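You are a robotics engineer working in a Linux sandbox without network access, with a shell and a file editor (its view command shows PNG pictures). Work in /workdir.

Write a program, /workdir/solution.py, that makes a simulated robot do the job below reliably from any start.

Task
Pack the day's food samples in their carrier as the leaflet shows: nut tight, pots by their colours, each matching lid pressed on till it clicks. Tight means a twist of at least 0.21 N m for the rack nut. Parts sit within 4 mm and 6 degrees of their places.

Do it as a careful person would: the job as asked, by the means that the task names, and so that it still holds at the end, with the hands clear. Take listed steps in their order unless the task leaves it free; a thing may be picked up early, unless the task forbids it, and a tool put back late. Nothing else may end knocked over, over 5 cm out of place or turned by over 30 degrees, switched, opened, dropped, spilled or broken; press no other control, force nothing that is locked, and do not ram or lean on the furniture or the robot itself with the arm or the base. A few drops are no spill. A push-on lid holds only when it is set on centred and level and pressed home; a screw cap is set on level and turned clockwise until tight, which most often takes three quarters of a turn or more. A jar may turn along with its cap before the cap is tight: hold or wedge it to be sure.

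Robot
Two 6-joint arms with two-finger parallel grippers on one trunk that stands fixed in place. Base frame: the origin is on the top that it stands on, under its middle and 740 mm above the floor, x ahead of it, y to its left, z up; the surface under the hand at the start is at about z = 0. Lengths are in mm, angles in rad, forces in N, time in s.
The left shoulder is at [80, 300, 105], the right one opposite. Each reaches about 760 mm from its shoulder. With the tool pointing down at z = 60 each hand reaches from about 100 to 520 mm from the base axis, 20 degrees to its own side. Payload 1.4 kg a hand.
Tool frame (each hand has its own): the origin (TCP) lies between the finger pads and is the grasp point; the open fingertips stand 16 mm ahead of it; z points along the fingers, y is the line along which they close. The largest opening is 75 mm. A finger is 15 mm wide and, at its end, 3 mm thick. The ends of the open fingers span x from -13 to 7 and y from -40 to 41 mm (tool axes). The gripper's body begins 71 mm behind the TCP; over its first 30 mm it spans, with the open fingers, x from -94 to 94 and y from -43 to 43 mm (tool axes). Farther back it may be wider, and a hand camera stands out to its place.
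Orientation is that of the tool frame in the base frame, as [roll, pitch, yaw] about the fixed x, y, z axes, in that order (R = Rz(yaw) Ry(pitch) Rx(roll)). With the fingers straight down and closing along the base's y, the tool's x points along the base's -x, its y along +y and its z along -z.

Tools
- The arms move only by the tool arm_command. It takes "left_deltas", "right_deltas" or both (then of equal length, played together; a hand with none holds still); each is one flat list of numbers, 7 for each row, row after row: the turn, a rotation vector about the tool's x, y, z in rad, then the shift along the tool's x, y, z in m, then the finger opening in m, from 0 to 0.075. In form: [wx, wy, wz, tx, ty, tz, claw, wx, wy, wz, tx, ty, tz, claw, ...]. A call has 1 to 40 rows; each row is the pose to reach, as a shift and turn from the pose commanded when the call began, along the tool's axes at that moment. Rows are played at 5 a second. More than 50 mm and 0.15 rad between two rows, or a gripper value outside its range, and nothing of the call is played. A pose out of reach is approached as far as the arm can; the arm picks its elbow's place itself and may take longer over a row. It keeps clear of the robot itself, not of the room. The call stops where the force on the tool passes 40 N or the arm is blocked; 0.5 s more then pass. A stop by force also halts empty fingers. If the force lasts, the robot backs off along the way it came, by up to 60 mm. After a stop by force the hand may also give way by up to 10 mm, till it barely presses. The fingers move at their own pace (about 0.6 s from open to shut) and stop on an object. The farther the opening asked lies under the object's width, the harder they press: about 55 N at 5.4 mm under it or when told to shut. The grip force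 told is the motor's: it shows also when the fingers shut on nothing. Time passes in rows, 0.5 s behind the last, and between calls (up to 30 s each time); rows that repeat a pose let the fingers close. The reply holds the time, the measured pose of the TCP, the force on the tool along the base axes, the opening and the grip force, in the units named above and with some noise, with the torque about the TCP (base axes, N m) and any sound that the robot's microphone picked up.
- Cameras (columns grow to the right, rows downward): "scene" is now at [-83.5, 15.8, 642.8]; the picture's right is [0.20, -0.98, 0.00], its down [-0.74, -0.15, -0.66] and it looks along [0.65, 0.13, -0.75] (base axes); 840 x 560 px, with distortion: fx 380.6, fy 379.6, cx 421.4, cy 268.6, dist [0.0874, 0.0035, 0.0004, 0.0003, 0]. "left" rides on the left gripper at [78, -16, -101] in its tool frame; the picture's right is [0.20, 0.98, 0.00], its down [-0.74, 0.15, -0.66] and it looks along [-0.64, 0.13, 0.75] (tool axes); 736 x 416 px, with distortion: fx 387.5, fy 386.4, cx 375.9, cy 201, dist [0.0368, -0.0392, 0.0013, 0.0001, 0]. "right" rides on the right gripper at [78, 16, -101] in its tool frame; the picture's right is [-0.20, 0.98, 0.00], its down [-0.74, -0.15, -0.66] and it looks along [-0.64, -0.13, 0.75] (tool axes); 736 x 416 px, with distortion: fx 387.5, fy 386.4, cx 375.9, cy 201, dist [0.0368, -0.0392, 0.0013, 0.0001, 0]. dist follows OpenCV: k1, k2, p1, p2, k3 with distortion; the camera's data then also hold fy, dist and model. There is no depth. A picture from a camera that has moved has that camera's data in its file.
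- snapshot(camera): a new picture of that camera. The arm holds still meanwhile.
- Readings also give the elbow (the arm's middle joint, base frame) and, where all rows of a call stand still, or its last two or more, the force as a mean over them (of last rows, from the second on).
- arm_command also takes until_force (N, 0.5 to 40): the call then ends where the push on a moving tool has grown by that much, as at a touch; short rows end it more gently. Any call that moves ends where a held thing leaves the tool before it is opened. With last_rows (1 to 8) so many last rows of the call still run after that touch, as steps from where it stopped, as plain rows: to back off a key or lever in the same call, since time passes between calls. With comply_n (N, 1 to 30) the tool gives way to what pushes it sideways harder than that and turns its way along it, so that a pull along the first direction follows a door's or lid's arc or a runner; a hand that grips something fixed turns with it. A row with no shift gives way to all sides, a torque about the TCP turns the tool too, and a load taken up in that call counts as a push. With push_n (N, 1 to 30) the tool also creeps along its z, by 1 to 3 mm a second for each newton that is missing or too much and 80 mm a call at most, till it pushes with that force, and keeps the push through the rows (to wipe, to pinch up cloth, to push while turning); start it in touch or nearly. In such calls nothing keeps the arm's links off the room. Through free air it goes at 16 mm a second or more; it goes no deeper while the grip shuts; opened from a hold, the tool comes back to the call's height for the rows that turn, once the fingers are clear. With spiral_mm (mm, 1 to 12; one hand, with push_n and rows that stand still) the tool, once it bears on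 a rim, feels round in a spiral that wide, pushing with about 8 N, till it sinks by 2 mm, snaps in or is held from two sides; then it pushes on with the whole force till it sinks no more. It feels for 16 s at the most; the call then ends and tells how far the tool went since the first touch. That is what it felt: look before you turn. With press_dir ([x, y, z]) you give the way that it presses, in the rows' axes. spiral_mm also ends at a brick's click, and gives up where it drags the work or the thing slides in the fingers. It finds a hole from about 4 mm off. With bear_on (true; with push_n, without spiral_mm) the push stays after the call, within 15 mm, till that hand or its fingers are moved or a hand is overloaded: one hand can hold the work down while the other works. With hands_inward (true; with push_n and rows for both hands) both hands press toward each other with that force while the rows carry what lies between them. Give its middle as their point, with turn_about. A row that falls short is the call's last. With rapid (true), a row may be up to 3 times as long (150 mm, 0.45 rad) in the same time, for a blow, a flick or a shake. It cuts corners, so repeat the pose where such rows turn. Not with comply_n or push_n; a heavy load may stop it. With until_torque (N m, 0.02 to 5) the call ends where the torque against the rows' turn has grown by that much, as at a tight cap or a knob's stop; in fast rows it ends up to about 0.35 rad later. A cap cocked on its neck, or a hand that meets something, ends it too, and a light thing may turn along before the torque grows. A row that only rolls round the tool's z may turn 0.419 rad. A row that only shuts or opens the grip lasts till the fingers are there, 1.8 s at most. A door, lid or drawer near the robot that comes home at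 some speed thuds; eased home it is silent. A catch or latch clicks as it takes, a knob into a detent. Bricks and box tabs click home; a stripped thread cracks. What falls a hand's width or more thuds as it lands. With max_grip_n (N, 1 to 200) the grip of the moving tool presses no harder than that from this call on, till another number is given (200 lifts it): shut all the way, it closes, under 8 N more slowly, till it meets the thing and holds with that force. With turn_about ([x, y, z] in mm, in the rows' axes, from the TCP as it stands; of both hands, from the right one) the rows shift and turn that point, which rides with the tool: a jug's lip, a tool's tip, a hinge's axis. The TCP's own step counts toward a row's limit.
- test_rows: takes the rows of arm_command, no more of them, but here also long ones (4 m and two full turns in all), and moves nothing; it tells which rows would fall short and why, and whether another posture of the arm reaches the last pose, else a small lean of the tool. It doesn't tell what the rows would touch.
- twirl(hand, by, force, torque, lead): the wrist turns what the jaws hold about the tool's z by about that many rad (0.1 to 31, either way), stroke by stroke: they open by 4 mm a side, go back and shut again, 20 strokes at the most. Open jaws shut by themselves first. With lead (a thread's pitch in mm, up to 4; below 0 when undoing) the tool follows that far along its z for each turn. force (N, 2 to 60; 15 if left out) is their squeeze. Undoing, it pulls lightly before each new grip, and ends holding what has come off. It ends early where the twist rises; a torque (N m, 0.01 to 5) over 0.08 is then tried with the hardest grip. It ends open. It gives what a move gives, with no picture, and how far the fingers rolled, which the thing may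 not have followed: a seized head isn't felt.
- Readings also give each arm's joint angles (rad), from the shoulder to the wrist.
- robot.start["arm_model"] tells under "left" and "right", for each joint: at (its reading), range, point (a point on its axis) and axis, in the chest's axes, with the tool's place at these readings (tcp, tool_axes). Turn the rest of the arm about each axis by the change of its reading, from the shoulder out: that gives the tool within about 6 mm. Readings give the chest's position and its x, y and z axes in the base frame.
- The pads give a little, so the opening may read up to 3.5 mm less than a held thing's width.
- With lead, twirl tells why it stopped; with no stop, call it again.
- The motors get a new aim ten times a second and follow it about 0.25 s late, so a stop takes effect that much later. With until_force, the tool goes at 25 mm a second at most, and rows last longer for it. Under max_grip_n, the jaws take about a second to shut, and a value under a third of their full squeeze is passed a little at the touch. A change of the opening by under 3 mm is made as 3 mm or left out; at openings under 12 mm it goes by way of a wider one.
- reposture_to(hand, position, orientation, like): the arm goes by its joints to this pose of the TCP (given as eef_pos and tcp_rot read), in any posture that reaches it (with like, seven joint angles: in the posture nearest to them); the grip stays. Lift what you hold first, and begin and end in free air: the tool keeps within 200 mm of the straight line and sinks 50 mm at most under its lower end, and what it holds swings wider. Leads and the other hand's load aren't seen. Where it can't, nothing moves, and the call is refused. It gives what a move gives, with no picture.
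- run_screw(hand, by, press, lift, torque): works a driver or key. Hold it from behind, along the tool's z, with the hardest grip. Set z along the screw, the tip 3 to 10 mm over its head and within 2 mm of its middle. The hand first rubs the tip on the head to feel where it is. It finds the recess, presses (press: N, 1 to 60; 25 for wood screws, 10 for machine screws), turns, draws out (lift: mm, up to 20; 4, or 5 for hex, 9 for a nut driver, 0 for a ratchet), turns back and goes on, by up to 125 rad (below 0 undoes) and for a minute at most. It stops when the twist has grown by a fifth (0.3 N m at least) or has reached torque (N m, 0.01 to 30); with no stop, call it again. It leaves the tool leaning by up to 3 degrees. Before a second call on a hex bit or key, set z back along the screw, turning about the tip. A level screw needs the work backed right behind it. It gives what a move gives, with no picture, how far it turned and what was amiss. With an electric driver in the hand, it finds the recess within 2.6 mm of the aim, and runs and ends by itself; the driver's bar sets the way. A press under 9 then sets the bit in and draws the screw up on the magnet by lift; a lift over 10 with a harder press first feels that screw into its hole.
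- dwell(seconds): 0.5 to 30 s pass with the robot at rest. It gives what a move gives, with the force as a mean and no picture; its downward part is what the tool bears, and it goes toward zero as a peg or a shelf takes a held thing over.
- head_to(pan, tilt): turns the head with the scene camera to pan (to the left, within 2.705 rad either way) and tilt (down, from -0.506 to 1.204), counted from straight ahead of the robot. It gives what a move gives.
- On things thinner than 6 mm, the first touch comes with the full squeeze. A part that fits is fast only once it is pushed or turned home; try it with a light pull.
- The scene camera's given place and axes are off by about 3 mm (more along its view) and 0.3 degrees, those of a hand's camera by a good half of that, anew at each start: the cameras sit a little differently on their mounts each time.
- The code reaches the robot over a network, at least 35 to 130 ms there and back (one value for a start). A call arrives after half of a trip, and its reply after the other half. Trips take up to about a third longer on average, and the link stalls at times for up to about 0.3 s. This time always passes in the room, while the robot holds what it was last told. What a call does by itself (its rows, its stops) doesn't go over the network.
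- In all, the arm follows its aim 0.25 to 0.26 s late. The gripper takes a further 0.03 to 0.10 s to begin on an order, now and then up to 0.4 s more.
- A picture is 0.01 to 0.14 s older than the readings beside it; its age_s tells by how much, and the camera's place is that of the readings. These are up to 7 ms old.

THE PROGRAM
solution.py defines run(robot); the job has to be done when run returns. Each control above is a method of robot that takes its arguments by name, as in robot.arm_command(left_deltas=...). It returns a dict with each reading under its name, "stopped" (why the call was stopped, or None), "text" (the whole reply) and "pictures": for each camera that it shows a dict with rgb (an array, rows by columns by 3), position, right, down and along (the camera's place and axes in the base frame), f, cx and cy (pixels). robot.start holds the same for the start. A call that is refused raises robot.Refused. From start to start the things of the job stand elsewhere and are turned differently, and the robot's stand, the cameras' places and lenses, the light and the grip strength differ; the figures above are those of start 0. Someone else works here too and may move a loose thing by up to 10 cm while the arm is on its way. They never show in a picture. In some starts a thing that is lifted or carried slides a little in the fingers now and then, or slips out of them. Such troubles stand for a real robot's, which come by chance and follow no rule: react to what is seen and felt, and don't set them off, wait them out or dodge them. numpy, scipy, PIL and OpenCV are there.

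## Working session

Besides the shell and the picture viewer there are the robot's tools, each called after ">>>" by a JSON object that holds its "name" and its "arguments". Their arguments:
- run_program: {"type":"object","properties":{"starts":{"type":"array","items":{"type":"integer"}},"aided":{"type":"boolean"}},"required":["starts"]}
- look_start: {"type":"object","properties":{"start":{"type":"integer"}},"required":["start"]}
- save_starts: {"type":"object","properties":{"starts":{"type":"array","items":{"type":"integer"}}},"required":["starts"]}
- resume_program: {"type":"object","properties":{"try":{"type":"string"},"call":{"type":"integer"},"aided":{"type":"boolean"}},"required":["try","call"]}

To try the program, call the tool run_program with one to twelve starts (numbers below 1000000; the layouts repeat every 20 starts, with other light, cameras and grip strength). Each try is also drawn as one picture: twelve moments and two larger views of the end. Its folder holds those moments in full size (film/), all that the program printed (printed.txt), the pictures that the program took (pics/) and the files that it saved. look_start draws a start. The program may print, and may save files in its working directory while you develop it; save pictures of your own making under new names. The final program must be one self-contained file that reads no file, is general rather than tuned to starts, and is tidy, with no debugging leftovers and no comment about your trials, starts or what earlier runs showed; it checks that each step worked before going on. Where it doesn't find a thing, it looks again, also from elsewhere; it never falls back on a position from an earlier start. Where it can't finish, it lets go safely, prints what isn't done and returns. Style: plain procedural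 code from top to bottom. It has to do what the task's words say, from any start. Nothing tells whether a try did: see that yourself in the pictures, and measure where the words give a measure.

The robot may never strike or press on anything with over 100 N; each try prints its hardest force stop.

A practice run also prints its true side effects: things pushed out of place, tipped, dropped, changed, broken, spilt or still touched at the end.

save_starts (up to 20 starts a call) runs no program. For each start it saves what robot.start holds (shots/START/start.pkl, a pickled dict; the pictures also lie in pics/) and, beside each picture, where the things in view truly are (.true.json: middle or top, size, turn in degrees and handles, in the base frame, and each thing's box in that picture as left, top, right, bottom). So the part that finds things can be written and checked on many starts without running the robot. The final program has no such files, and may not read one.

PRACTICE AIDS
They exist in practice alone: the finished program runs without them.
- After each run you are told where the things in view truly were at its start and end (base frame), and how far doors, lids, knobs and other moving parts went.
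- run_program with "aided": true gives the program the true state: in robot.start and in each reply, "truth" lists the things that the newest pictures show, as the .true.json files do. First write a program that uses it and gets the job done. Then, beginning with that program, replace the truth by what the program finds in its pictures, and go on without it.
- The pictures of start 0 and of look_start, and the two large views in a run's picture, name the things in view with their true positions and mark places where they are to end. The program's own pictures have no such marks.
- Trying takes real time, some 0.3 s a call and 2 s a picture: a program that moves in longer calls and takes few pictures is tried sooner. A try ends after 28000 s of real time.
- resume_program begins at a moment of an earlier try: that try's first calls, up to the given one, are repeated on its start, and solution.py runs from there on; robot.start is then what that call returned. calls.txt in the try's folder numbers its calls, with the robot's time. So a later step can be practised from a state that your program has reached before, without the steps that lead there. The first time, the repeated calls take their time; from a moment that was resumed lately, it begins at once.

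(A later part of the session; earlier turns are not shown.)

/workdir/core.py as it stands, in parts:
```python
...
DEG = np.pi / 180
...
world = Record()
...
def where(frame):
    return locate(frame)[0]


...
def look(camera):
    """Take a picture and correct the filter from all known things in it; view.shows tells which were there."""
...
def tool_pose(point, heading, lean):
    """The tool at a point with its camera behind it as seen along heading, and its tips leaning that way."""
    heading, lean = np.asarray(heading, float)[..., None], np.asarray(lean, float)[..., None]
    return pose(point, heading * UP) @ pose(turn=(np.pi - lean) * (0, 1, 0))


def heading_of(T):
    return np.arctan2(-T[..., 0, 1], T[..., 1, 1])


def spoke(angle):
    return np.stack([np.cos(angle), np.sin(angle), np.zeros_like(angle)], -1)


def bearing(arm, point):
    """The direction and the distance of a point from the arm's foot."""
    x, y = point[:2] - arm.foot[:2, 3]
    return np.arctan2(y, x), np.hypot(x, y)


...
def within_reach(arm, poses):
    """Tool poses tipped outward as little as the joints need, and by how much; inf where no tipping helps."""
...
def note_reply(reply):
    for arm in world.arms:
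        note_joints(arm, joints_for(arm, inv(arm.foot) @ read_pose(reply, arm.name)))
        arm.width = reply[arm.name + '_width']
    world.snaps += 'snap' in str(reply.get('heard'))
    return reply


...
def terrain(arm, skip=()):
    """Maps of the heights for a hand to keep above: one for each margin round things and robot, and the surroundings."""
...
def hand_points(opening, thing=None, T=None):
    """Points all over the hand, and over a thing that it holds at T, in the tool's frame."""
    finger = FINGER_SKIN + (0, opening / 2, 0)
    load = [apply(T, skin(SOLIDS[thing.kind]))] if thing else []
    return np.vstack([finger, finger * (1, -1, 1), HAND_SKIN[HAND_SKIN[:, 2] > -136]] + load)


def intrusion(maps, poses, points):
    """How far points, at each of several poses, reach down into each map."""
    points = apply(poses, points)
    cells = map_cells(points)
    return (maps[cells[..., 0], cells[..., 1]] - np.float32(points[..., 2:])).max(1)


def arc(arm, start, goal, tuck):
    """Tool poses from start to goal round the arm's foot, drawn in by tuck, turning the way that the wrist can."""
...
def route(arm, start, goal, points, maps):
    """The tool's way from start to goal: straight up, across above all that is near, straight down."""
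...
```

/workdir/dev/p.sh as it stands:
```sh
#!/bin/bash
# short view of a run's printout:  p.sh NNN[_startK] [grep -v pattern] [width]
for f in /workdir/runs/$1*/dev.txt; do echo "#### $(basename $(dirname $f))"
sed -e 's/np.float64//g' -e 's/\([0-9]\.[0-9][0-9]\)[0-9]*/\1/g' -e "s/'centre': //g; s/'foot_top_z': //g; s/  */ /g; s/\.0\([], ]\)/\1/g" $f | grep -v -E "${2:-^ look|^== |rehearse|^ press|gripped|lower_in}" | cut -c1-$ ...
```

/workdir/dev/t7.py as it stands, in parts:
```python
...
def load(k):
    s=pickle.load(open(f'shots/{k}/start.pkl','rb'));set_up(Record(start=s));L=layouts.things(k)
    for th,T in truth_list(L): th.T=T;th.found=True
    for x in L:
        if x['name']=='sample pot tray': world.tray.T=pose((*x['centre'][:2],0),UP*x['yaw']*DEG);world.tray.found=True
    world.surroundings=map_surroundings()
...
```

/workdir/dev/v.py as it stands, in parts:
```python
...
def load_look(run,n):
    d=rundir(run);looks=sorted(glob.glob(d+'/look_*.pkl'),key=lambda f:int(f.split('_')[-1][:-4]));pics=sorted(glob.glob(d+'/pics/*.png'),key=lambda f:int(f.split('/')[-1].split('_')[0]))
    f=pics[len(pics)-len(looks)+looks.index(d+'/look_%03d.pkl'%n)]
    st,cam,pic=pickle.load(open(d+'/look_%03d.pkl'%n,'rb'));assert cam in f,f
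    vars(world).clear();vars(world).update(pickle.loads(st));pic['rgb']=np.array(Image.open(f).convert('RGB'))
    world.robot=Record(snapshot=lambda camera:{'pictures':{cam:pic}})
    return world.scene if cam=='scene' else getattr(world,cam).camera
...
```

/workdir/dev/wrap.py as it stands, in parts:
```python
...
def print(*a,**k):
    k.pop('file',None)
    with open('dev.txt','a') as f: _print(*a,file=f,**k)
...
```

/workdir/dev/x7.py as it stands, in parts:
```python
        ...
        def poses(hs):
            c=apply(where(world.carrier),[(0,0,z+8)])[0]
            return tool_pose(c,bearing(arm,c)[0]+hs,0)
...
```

```bash
cd /workdir && dev/p.sh 021_start2 '^ look|^== |rehearse|gripped|lower_in|stops so far' 200 | head -120; nproc; free -g | head -2
```

```text
#### 021_start2
PLAN cold pack 1 left open 68 lean 5 shift 23 pick r193 h -92 put r405 h 33 cost 2.9 tip 4 top 146 
 placed [-0.3 0.4 -0.6] tilt 0.2 SITS cold pack 1: true [360, 62] z[10, 32] yaw -3 tilt 0
PLAN cold pack 2 left open 68 lean 5 shift 35 pick r265 h -88 put r379 h 22 cost 3 tip 2 top 141 
 placed [ 1.2 -0.7 -0.2] tilt 0.2 SITS cold pack 2: true [367, 141] z[10, 32] yaw -3 tilt 0
PLAN rack left open 46 lean 10 shift 0 pick r376 h 26 put r364 h -30 cost 0.8 tip 0 top 150 
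JIGGLE rack 2
 placed [-0.3 -0.5 0.1] tilt 0.1 SITS rack: true [363, 102] z[50, 91] yaw 177 tilt 0
PLAN nut left open 42 lean 15 shift -3 pick r402 h -26 put r361 h -0 cost 1.2 tip 0 top 138 
JIGGLE nut 2
 placed [-0.3 -0.2 0.4] tilt 0.2 SITS nut: true [363, 102] z[98, 112] yaw -36 tilt 0
TIGHTEN left 0 204
 twists [0.05, 0.04, 0.04, 0.06, 0.01, 0.09, 0.05, 0.02, 0.06, 0.01, 0.06, 0.06, 0.07, -0.06, 0.01, 0.06, 0.08, 0.08, 0.01, 0.03, 0.08, 0.04, 0.01, 0.05, -0.04, 0.02, 0.05, 0.2, 0.54, 0.47] z 91.1 Tru
 nut: true [363, 102] z[91, 105] yaw -66 tilt 0 est [363.8 99.9 91.1] yaw -140.0
 carrier: true [363, 102] z[0, 105] yaw -3 tilt 0 est [364. 100.1 -0. ] yaw -3.5
PLAN blue pot left open 62 lean 15 shift -1 pick r462 h -3 put r388 h 21 cost 1.3 tip 0 top 172 
 placed [-1.2 0.7 0.4] tilt 0.2 SITS blue pot: true [411, 140] z[32, 98] yaw -26 tilt 0
PLAN red pot right open 62 lean 25 shift -1 pick r327 h 2 put r514 h 27 cost 3 tip 0 top 136 
 placed [ 0.5 -0.5 0.7] tilt 0.4 SITS red pot: true [319, 145] z[32, 98] yaw -24 tilt 0
PLAN yellow pot right open 62 lean 30 shift -1 pick r207 h -33 put r498 h 56 cost 3 tip 0 top 132 
 placed [ 1.3 -1. 2.3] tilt 1.5 SITS yellow pot: true [407, 60] z[32, 98] yaw 15 tilt 0
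PLAN green pot right open 62 lean 10 shift -0 pick r356 h -4 put r444 h 2 cost 0.7 tip 0 top 121 
the green pot has moved
PLAN green pot right open 62 lean 10 shift -0 pick r407 h -1 put r445 h 2 cost 0.7 tip 0 top 121 
 placed [-0.6 -1.3 0.4] tilt 0.7 SITS green pot: true [314, 64] z[32, 98] yaw -77 tilt 0
PLAN red lid left open 64 lean 5 shift -1 pick r459 h -3 put r302 h -5 cost 1.1 tip 2 top 137 
 press 12 [3.9, -1.7, 13.6] [ 1. 2. 1. -1. 2. 1.]
 press 16 [2.4, -1.1, 17.9] [ 0. 4. 1. -0. 2. 0.]
 [329 arm_command t=938] None | heard: snap
 press 20 [1.2, -1, 19.4] [ 1. 4. 5. -5. 2. 1.]
 press 0 [1.7, -0.3, 2.1] [ 2. -0. 5. -6. 2. 2.]
 placed [ 0.6 -0.8 0.1] tilt 0.6 SITS red lid: true [319, 145] z[91, 103] yaw -68 tilt 0
PLAN yellow lid right open 64 lean 20 shift -4 pick r279 h 7 put r496 h 8 cost 2.5 tip 0 top 127 
 press 12 [-5, -5.8, 4.6] [ 1. 2. 6. 4. -3. -1.]
 press 16 [-0.6, -0.5, 11.2] [ 2. 5. 4. 7. -2. 1.]
 press 20 [-2.2, -1.5, 15.6] [ 2. 7. 5. 11. -3. 1.]
 [354 arm_command t=1002] None | heard: snap
 press 24 [1, 0.7, 19] [ 2. 7. 18. 4. -5. -1.]
 press 0 [-6.3, -5.8, -5.3] [ -0. 2. -11. 11. -0. 1.]
 placed [ 0. 0.1 -0.3] tilt 1.4 SITS yellow lid: true [407, 60] z[91, 103] yaw -73 tilt 0
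PLAN green lid right open 64 lean 15 shift -3 pick r394 h -84 put r440 h 2 cost 1.6 tip 0 top 127 
 press 12 [-0.4, 0, 8.3] [ 2. 2. 7. -2. -2. 0.]
 press 16 [0.6, 1.3, 14.2] [ 4. 4. 7. 0. -2. 0.]
 press 20 [-0.1, 0.9, 17.1] [ 4. 4. 10. -1. -4. -1.]
 [381 arm_command t=1067] None | heard: snap
 press 24 [-0.4, -0.1, 20.3] [ 5. 7. 11. -0. -3. 1.]
 press 0 [-0.9, -0.2, 0.1] [ 1. 1. 4. -3. 0. 1.]
 placed [ 1.1 -0.1 -0.1] tilt 1.5 SITS green lid: true [314, 63] z[91, 103] yaw 33 tilt 0
PLAN blue lid right open 64 lean 40 shift -7 pick r472 h 58 put r556 h 17 cost 10.9 tip 0 top 135 
 press 12 [0.4, 0.8, 12.8] [ 1. 6. 3. 7. -5. 1.]
 press 16 [1.5, 2, 16.8] [ 2. 3. 12. 4. -4. 2.]
stopped in row 4 (right hand): the arm was blocked; the commanded pose is now the measured one
 placed [ 77. 193.2 -85.7] tilt 1.1 NOT SEATED blue lid: true [470, -59] z[4, 16] yaw -127 tilt 0
PLAN blue lid right open 57.1 lean 30 shift -5 pick r470 h -4 put r327 h 5 cost 11.5 tip 0 top 43 RELAY
 placed [ 1.7 1.1 -0.4] tilt 0.1 NOT SEATED blue lid: true [311, -85] z[4, 16] yaw -108 tilt 0
PLAN blue lid left open 64 lean 10 shift -2 pick r457 h -2 put r384 h 3 cost 1.2 tip 2 top 137 
 press 12 [2.8, -0.7, 12.5] [-1. 3. 2. -1. 0. 1.]
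 press 16 [1, -0.4, 14.9] [-1. 5. 2. -0. 0. 1.]
 press 20 [0.3, -0.1, 17.2] [-1. 5. 6. -2. 1. 4.]
 press 24 [1.7, 0.4, 20.8] [-1. 8. 12. -9. -2. 5.]
 press 0 [-2.5, 2.2, -1.8] [ 0. 3. 10. -9. -1. 5.]
 placed [ 0.6 -0. -1.3] tilt 0.6 SITS blue lid: true [410, 139] z[91, 103] yaw -70 tilt 0
The carrier is packed.
END calls 471 t 1294.6 cpu 135
2
               total        used        free      shared  buff/cache   available
Mem:               3           0           3           0           0           3
```

```bash
cd /workdir && cat > dev/t11.py <<'EOF'
import sys; sys.path.insert(0,'dev')
from v import *
import core
cam=load_look('021_start19',12); look(cam)
arm=world.left
print(where(world.carrier)[:3,3], where(arm)[:3,3], [ (t.name,where(t)[:3,3].round()) for t in world.things])
point=where(world.carrier)[:3,3]
for turn in (.6,-.6):
    direction, distance = bearing(arm, point)
    backs = np.minimum(np.arange(100, 281, 30), distance - 200)
    leans = np.maximum((backs - 100) / 300, -.3) + max(distance - 400, 0) / 500
    goals = tool_pose((*point[:2], 170) - np.outer(backs, spoke(direction + turn)), direction + turn, leans)
    depths = intrusion(terrain(arm, [arm.held]), goals, hand_points(arm.opening))[:, -2:].max(1)
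    print(distance,backs,depths,goals[:,:3,3],within_reach(arm,goals)[1])
EOF
python3 dev/t11.py; cat runs/021_start19/calls.txt | tail -5
```

```text
[258.8  -30.64  -0.15] [242.34 223.45 172.22] [('carrier', array([259., -31.,  -0.])), ('rack', array([341., 217.,  12.])), ('cold pack 1', array([231., 218.,   4.])), ('cold pack 2', array([161., 242.,   4.])), ('red pot', array([ 291., -355.,    4.])), ('blue pot', array([ 161., -274.,    4.])), ('green pot', array([ 291., -274.,    4.])), ('yellow pot', array([ 202., -294.,    4.])), ('red lid', array([ 226., -234.,    4.])), ('blue lid', array([ 362., -225.,    4.])), ('green lid', array([ 360., -355.,    4.])), ('yellow lid', array([ 183., -387.,    4.])), ('nut', array([ 162., -208.,    4.])), ('pot tray', array([ 265., -283.,   -0.]))]
385.88495519458047 [100.   130.   160.   185.88 185.88 185.88 185.88] [-99.99 459.6  470.35 532.84 532.84 532.84 532.84] [[167.88  11.01 170.  ]
 [140.61  23.51 170.  ]
 [113.33  36.   170.  ]
 [ 89.8   46.78 170.  ]
 [ 89.8   46.78 170.  ]
 [ 89.8   46.78 170.  ]
 [ 89.8   46.78 170.  ]] [0.1 0.  0.  0.  0.  0.  0. ]
385.88495519458047 [100.   130.   160.   185.88 185.88 185.88 185.88] [-100.07  -99.62 -123.03 -122.92 -122.92 -122.92 -122.92] [[264.67  69.19 170.  ]
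 [266.44  99.14 170.  ]
 [268.2  129.09 170.  ]
 [269.72 154.93 170.  ]
 [269.72 154.93 170.  ]
 [269.72 154.93 170.  ]
 [269.72 154.93 170.  ]] [0.1 0.  0.  0.  0.  0.  0. ]
10 44.4 s snapshot
11 50.1 s arm_command
12 50.2 s snapshot
13 59.8 s arm_command
14 60.8 s arm_command
```

```bash
cd /workdir && cat >> dev/t11.py <<'EOF'
log=pickle.load(open('runs/021_start19/log.pkl','rb'))
for l in log[-3:]: print(l[0],l[1],l[3].get('stopped'),l[3].get('left_eef_pos'),l[3]['text'][-300:])
note_reply(log[-1][3])
print(where(arm)[:3,3])
goal=within_reach(arm,goals[0][None])[0][0]
w=route(arm,where(arm),goal,hand_points(75),terrain(arm))
print(w.poses[:,:3,3],w.tip)
EOF
python3 dev/t11.py | tail -40
```

```text
 [264.67 488.69 185.74]
 [272.81 480.69 185.35]
 [281.06 471.79 184.97]
 [289.31 461.98 184.59]
 [297.46 451.27 184.2 ]
 [305.37 439.67 183.82]
 [312.94 427.22 183.43]
 [320.05 413.96 183.05]
 [326.6  399.94 182.67]
 [332.48 385.24 182.28]
 [337.62 369.94 181.9 ]
 [341.93 354.14 181.52]
 [345.36 337.95 181.13]
 [347.87 321.48 180.75]
 [349.42 304.84 180.36]
 [350.   288.16 179.98]
 [349.64 271.56 179.6 ]
 [348.36 255.16 179.21]
 [346.21 239.07 178.83]
 [343.24 223.41 178.44]
 [339.53 208.25 178.06]
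 [335.17 193.71 177.68]
 [330.27 179.83 177.29]
 [324.93 166.7  176.91]
 [319.26 154.36 176.53]
 [313.38 142.85 176.14]
 [307.41 132.18 175.76]
 [301.45 122.38 175.37]
 [295.63 113.45 174.99]
 [290.06 105.38 174.61]
 [284.82  98.17 174.22]
 [280.03  91.8  173.84]
 [275.76  86.24 173.45]
 [272.08  81.49 173.07]
 [269.08  77.52 172.69]
 [266.79  74.32 172.3 ]
 [265.28  71.86 171.92]
 [264.56  70.16 171.54]
 [264.67  69.19 171.15]
 [264.67  69.19 170.  ]] 0.0
```

View /workdir/runs/021_start19/film.png

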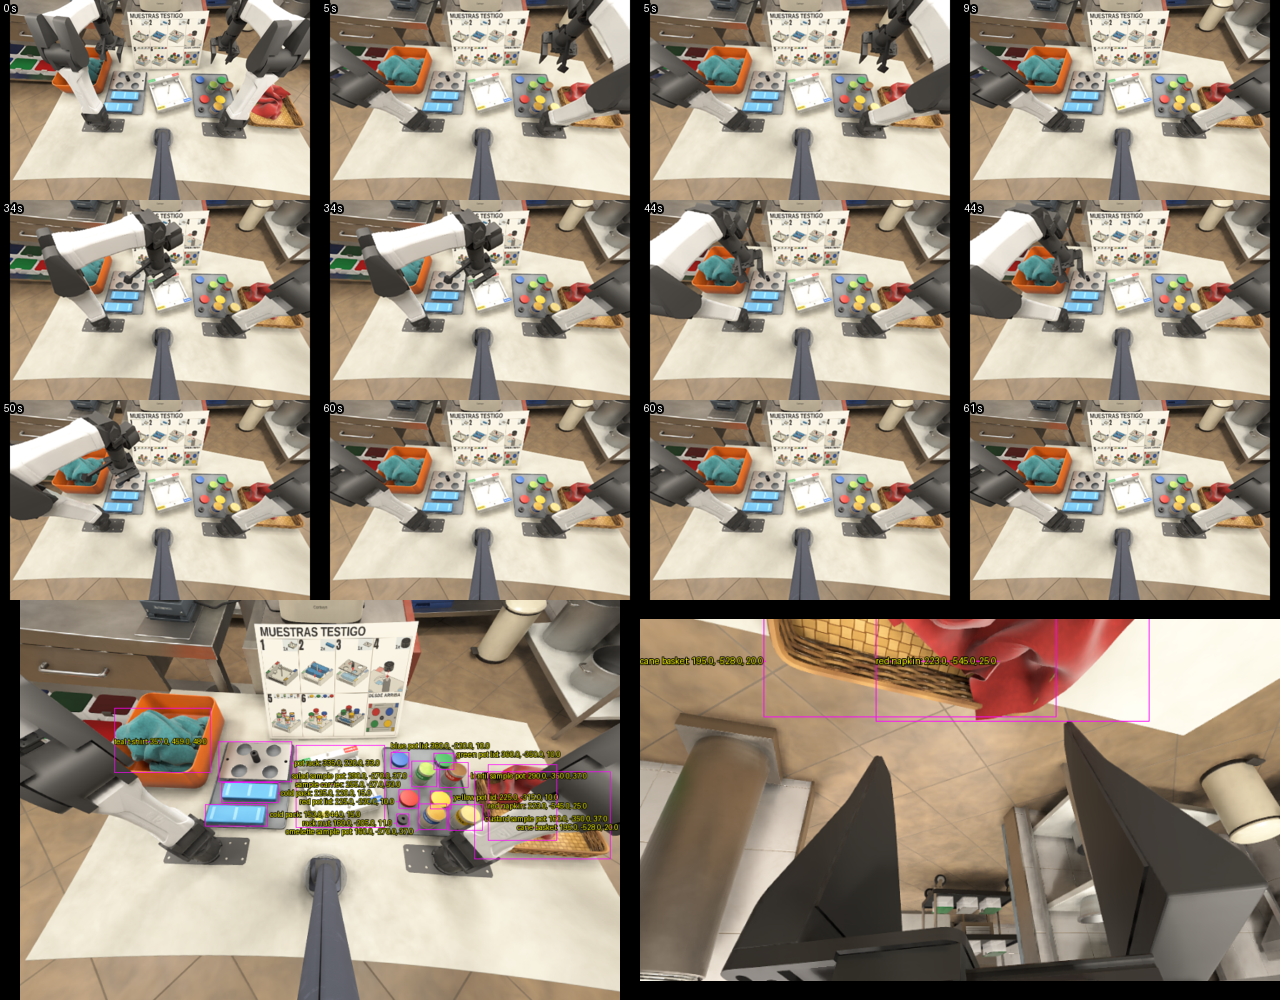

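```bash
cd /workdir && cat > dev/t11.py <<'EOF'
import sys; sys.path.insert(0,'dev')
from v import *
import core
cam=load_look('021_start19',12); look(cam)
arm=world.left
point=where(world.carrier)[:3,3]
for turn in (.6,):
    direction, distance = bearing(arm, point)
    backs = np.minimum(np.arange(100, 281, 30), distance - 200)
    leans = np.maximum((backs - 100) / 300, -.3) + max(distance - 400, 0) / 500
    goals = tool_pose((*point[:2], 170) - np.outer(backs, spoke(direction + turn)), direction + turn, leans)
goal=within_reach(arm,goals[0][None])[0][0]
for tuck in (0,45,90):
    a=arc(arm,where(arm),goal,tuck)
    print(np.c_[a[:,:3,3],heading_of(a)/DEG,intrusion(terrain(arm),a,hand_points(75))])
EOF
python3 dev/t11.py | tail -60; python3 dev/v.py 021_start19 c420,230,720,430 5
```

```text
 [ 239.33  216.64  171.92  -53.9  -121.67 -120.77 -119.87 -118.67 -148.4 ]
 [ 237.56  212.94  171.84  -53.11 -121.83 -120.93 -120.03 -118.83 -148.56]
 [ 235.35  208.57  171.76  -52.17 -122.05 -121.15 -120.25 -119.05 -148.77]
 [ 232.66  203.6   171.69  -51.08 -122.47 -121.57 -120.5  -119.3  -149.03]
 [ 229.48  198.11  171.61  -49.87 -122.8  -121.9  -120.8  -119.6  -149.33]
 [ 225.79  192.22  171.53  -48.54 -123.52 -122.27 -121.21 -119.94 -149.67]
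 [ 221.59  186.02  171.46  -47.11 -132.57 -122.49 -121.59 -120.39 -150.05]
 [ 217.05  179.51  171.38  -45.59 -132.21 -131.31 -122.28 -120.8  -150.45]
 [ 213.61  171.59  171.3   -44.02 -131.58 -130.68 -129.78 -121.74 -150.88]
 [ 209.97  163.22  171.23  -42.4  -130.93 -130.03 -129.13 -127.93 -151.33]
 [ 206.15  154.45  171.15  -40.75 -130.28 -129.38 -128.48 -127.28 -151.8 ]
 [ 202.16  145.33  171.07  -39.09 -129.63 -128.73 -127.83 -126.63 -152.27]
 [ 198.03  135.91  171.    -37.45 -128.99 -128.09 -127.19 -125.99 -152.74]
 [ 193.79  126.25  170.92  -35.84 -128.35 -127.45 -126.55 -125.35 -153.21]
 [ 189.5   116.41  170.84  -34.28 -127.74 -126.84 -125.94 -124.74 -153.66]
 [ 185.22  106.45  170.77  -32.79 -127.15 -126.25 -125.35 -124.15 -153.88]
 [ 181.04   96.41  170.69  -31.39 -152.69 -151.32 -148.72 -141.63 -153.29]
 [ 177.05   86.34  170.61  -30.08 -150.78 -144.14 -137.23 -127.09 -152.74]
 [ 173.38   76.3   170.54  -28.9  -133.77 -124.54 -102.91 -101.62 -152.24]
 [ 170.15   66.34  170.46  -27.84 -104.89 -103.99 -103.09 -101.89 -151.78]
 [ 167.49   56.5   170.38  -26.92 -105.11 -104.21 -103.31 -102.11 -151.38]
 [ 165.55   46.83  170.31  -26.16 -105.29 -104.39 -103.49 -102.29 -151.03]
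 [ 164.49   37.38  170.23  -25.56 -105.41 -104.51 -103.61 -102.41 -150.74]
 [ 164.43   28.22  170.15  -25.12 -105.48 -104.58 -103.68 -102.48 -150.51]
 [ 165.52   19.4   170.08  -24.86 -105.49 -104.59 -103.69 -102.49 -150.34]
 [ 167.88   11.01  170.    -24.77 -105.45 -104.55 -103.65  407.69 -150.23]]
[[ 242.34  223.45  172.22  -55.33 -121.55 -120.65 -119.75 -118.55 -148.28]
 [ 242.2   223.12  172.16  -55.26 -121.5  -120.6  -119.7  -118.5  -148.23]
 [ 241.77  222.11  172.09  -55.05 -121.5  -120.6  -119.7  -118.5  -148.23]
 [ 241.05  220.45  172.02  -54.7  -121.53 -120.63 -119.73 -118.53 -148.26]
 [ 240.03  218.16  171.95  -54.22 -121.61 -120.71 -119.81 -118.61 -148.34]
 [ 238.68  215.27  171.89  -53.61 -121.73 -120.83 -119.93 -118.73 -148.46]
 [ 237.    211.82  171.82  -52.87 -121.89 -120.99 -120.09 -118.89 -148.62]
 [ 234.97  207.85  171.75  -52.01 -122.23 -121.18 -120.28 -119.08 -148.81]
 [ 232.57  203.44  171.68  -51.05 -122.48 -121.58 -120.51 -119.31 -149.04]
 [ 229.79  198.63  171.62  -49.98 -122.77 -121.87 -120.77 -119.57 -149.3 ]
 [ 226.61  193.5   171.55  -48.83 -123.45 -122.19 -121.14 -119.87 -149.6 ]
 [ 223.04  188.11  171.48  -47.59 -129.54 -122.36 -121.46 -120.26 -149.92]
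 [ 219.08  182.56  171.42  -46.29 -132.48 -123.01 -121.81 -120.61 -150.26]
 [ 214.75  176.9   171.35  -44.93 -131.94 -131.04 -130.14 -120.98 -150.63]
 [ 210.05  171.23  171.28  -43.53 -131.38 -130.48 -129.58 -128.38 -151.02]
 [ 205.03  165.6   171.21  -42.1  -130.81 -129.91 -129.01 -127.81 -151.42]
 [ 199.73  160.1   171.15  -40.65 -130.24 -129.34 -128.44 -127.24 -151.83]
 [ 194.19  154.78  171.08  -39.19 -129.67 -128.77 -127.87 -126.67 -152.24]
 [ 188.48  149.71  171.01  -37.75 -129.1  -128.2  -127.3  -126.1  -152.66]
 [ 182.65  144.92  170.94  -36.33 -129.07 -127.64 -126.74 -125.54 -153.07]
 [ 176.79  140.46  170.88  -34.94 -128.56 -127.66 -126.27 -125.   -153.47]
 [ 170.97  136.36  170.81  -33.6  -127.55 -126.65 -125.75 -124.55 -153.86]
 [ 165.25  132.63  170.74  -32.31 -127.02 -126.12 -125.22 -124.02 -153.68]
 [ 161.69  125.93  170.67  -31.1  -145.39 -125.62 -124.72 -123.52 -153.17]
 [ 160.46  115.31  170.61  -29.97 -149.06 -148.16 -145.56 -138.73 -152.7 ]
 [ 159.43  104.29  170.54  -28.93 -151.66 -150.76 -149.86 -143.94 -152.26]
 [ 158.64   92.96  170.47  -27.99 -151.25 -150.35 -136.05 -123.47 -151.85]
 [ 158.19   81.36  170.4   -27.16 -126.76 -125.86 -110.03 -102.8  -151.49]
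 [ 158.14   69.58  170.34  -26.44 -105.99 -105.09 -103.58 -102.23 -151.16]
 [ 158.62   57.71  170.27  -25.85 -105.36 -104.46 -103.56 -102.36 -150.88]
 [ 159.71   45.81  170.2   -25.38 -105.45 -104.55 -103.65 -102.45 -150.65]
 [ 161.54   34.    170.13  -25.04 -105.49 -104.59 -103.69 -102.49 -150.46]
 [ 164.23   22.36  170.07  -24.84 -105.49 -104.59 -103.69 -102.49 -150.32]
 [ 167.88   11.01  170.    -24.77 -105.45 -104.55 -103.65  407.69 -150.23]]
5 {}
```

```bash
cd /workdir && cp -r src /tmp/src_ctx5 && grep -o '!![a-z0-9]* [0-9./]*' runs/021_start2/dev.txt | sort | uniq -c | sort -rn | head -40; grep -c '^  look' runs/021_start2/dev.txt; grep -n 'intrusion\|terrain(' src/*.py
```

```text
      1 !!rlid 0.47/0.7
      1 !!gpot 0.38/0.5
      1 !!gpot 0.06/1.0
      1 !!glid 0.42/0.4
      1 !!cp1 0.51/0.4
      1 !!cp1 0.40/0.3
      1 !!cp1 0.34/0.3
      1 !!blid 0.58/0.9
156
src/f_plan.py:40:def terrain(arm, skip=()):
src/f_plan.py:60:def intrusion(maps, poses, points):
src/f_plan.py:88:            heights = across[:, 2, 3] + np.maximum(intrusion(maps, across, points)[:, -2:].max(1) + 10, 0)
src/f_plan.py:102:    drive(arm, joint_path(arm, route(arm, where(arm), goal, points, terrain(arm, [arm.held])).poses))
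src/f_plan.py:150:    depths = intrusion(maps, poses[some], points)
src/f_plan.py:161:    maps = {arm.name: terrain(arm, [thing]) for arm in world.arms}
src/g_find.py:16:    depths = intrusion(terrain(arm, [arm.held]), goals, hand_points(arm.opening))[:, -2:].max(1)
src/h_job.py:166:        fits &= intrusion(terrain(arm, [world.nut]), poses, hand_points(HOLDS['nut'].opening))[:, -1] < 0
```

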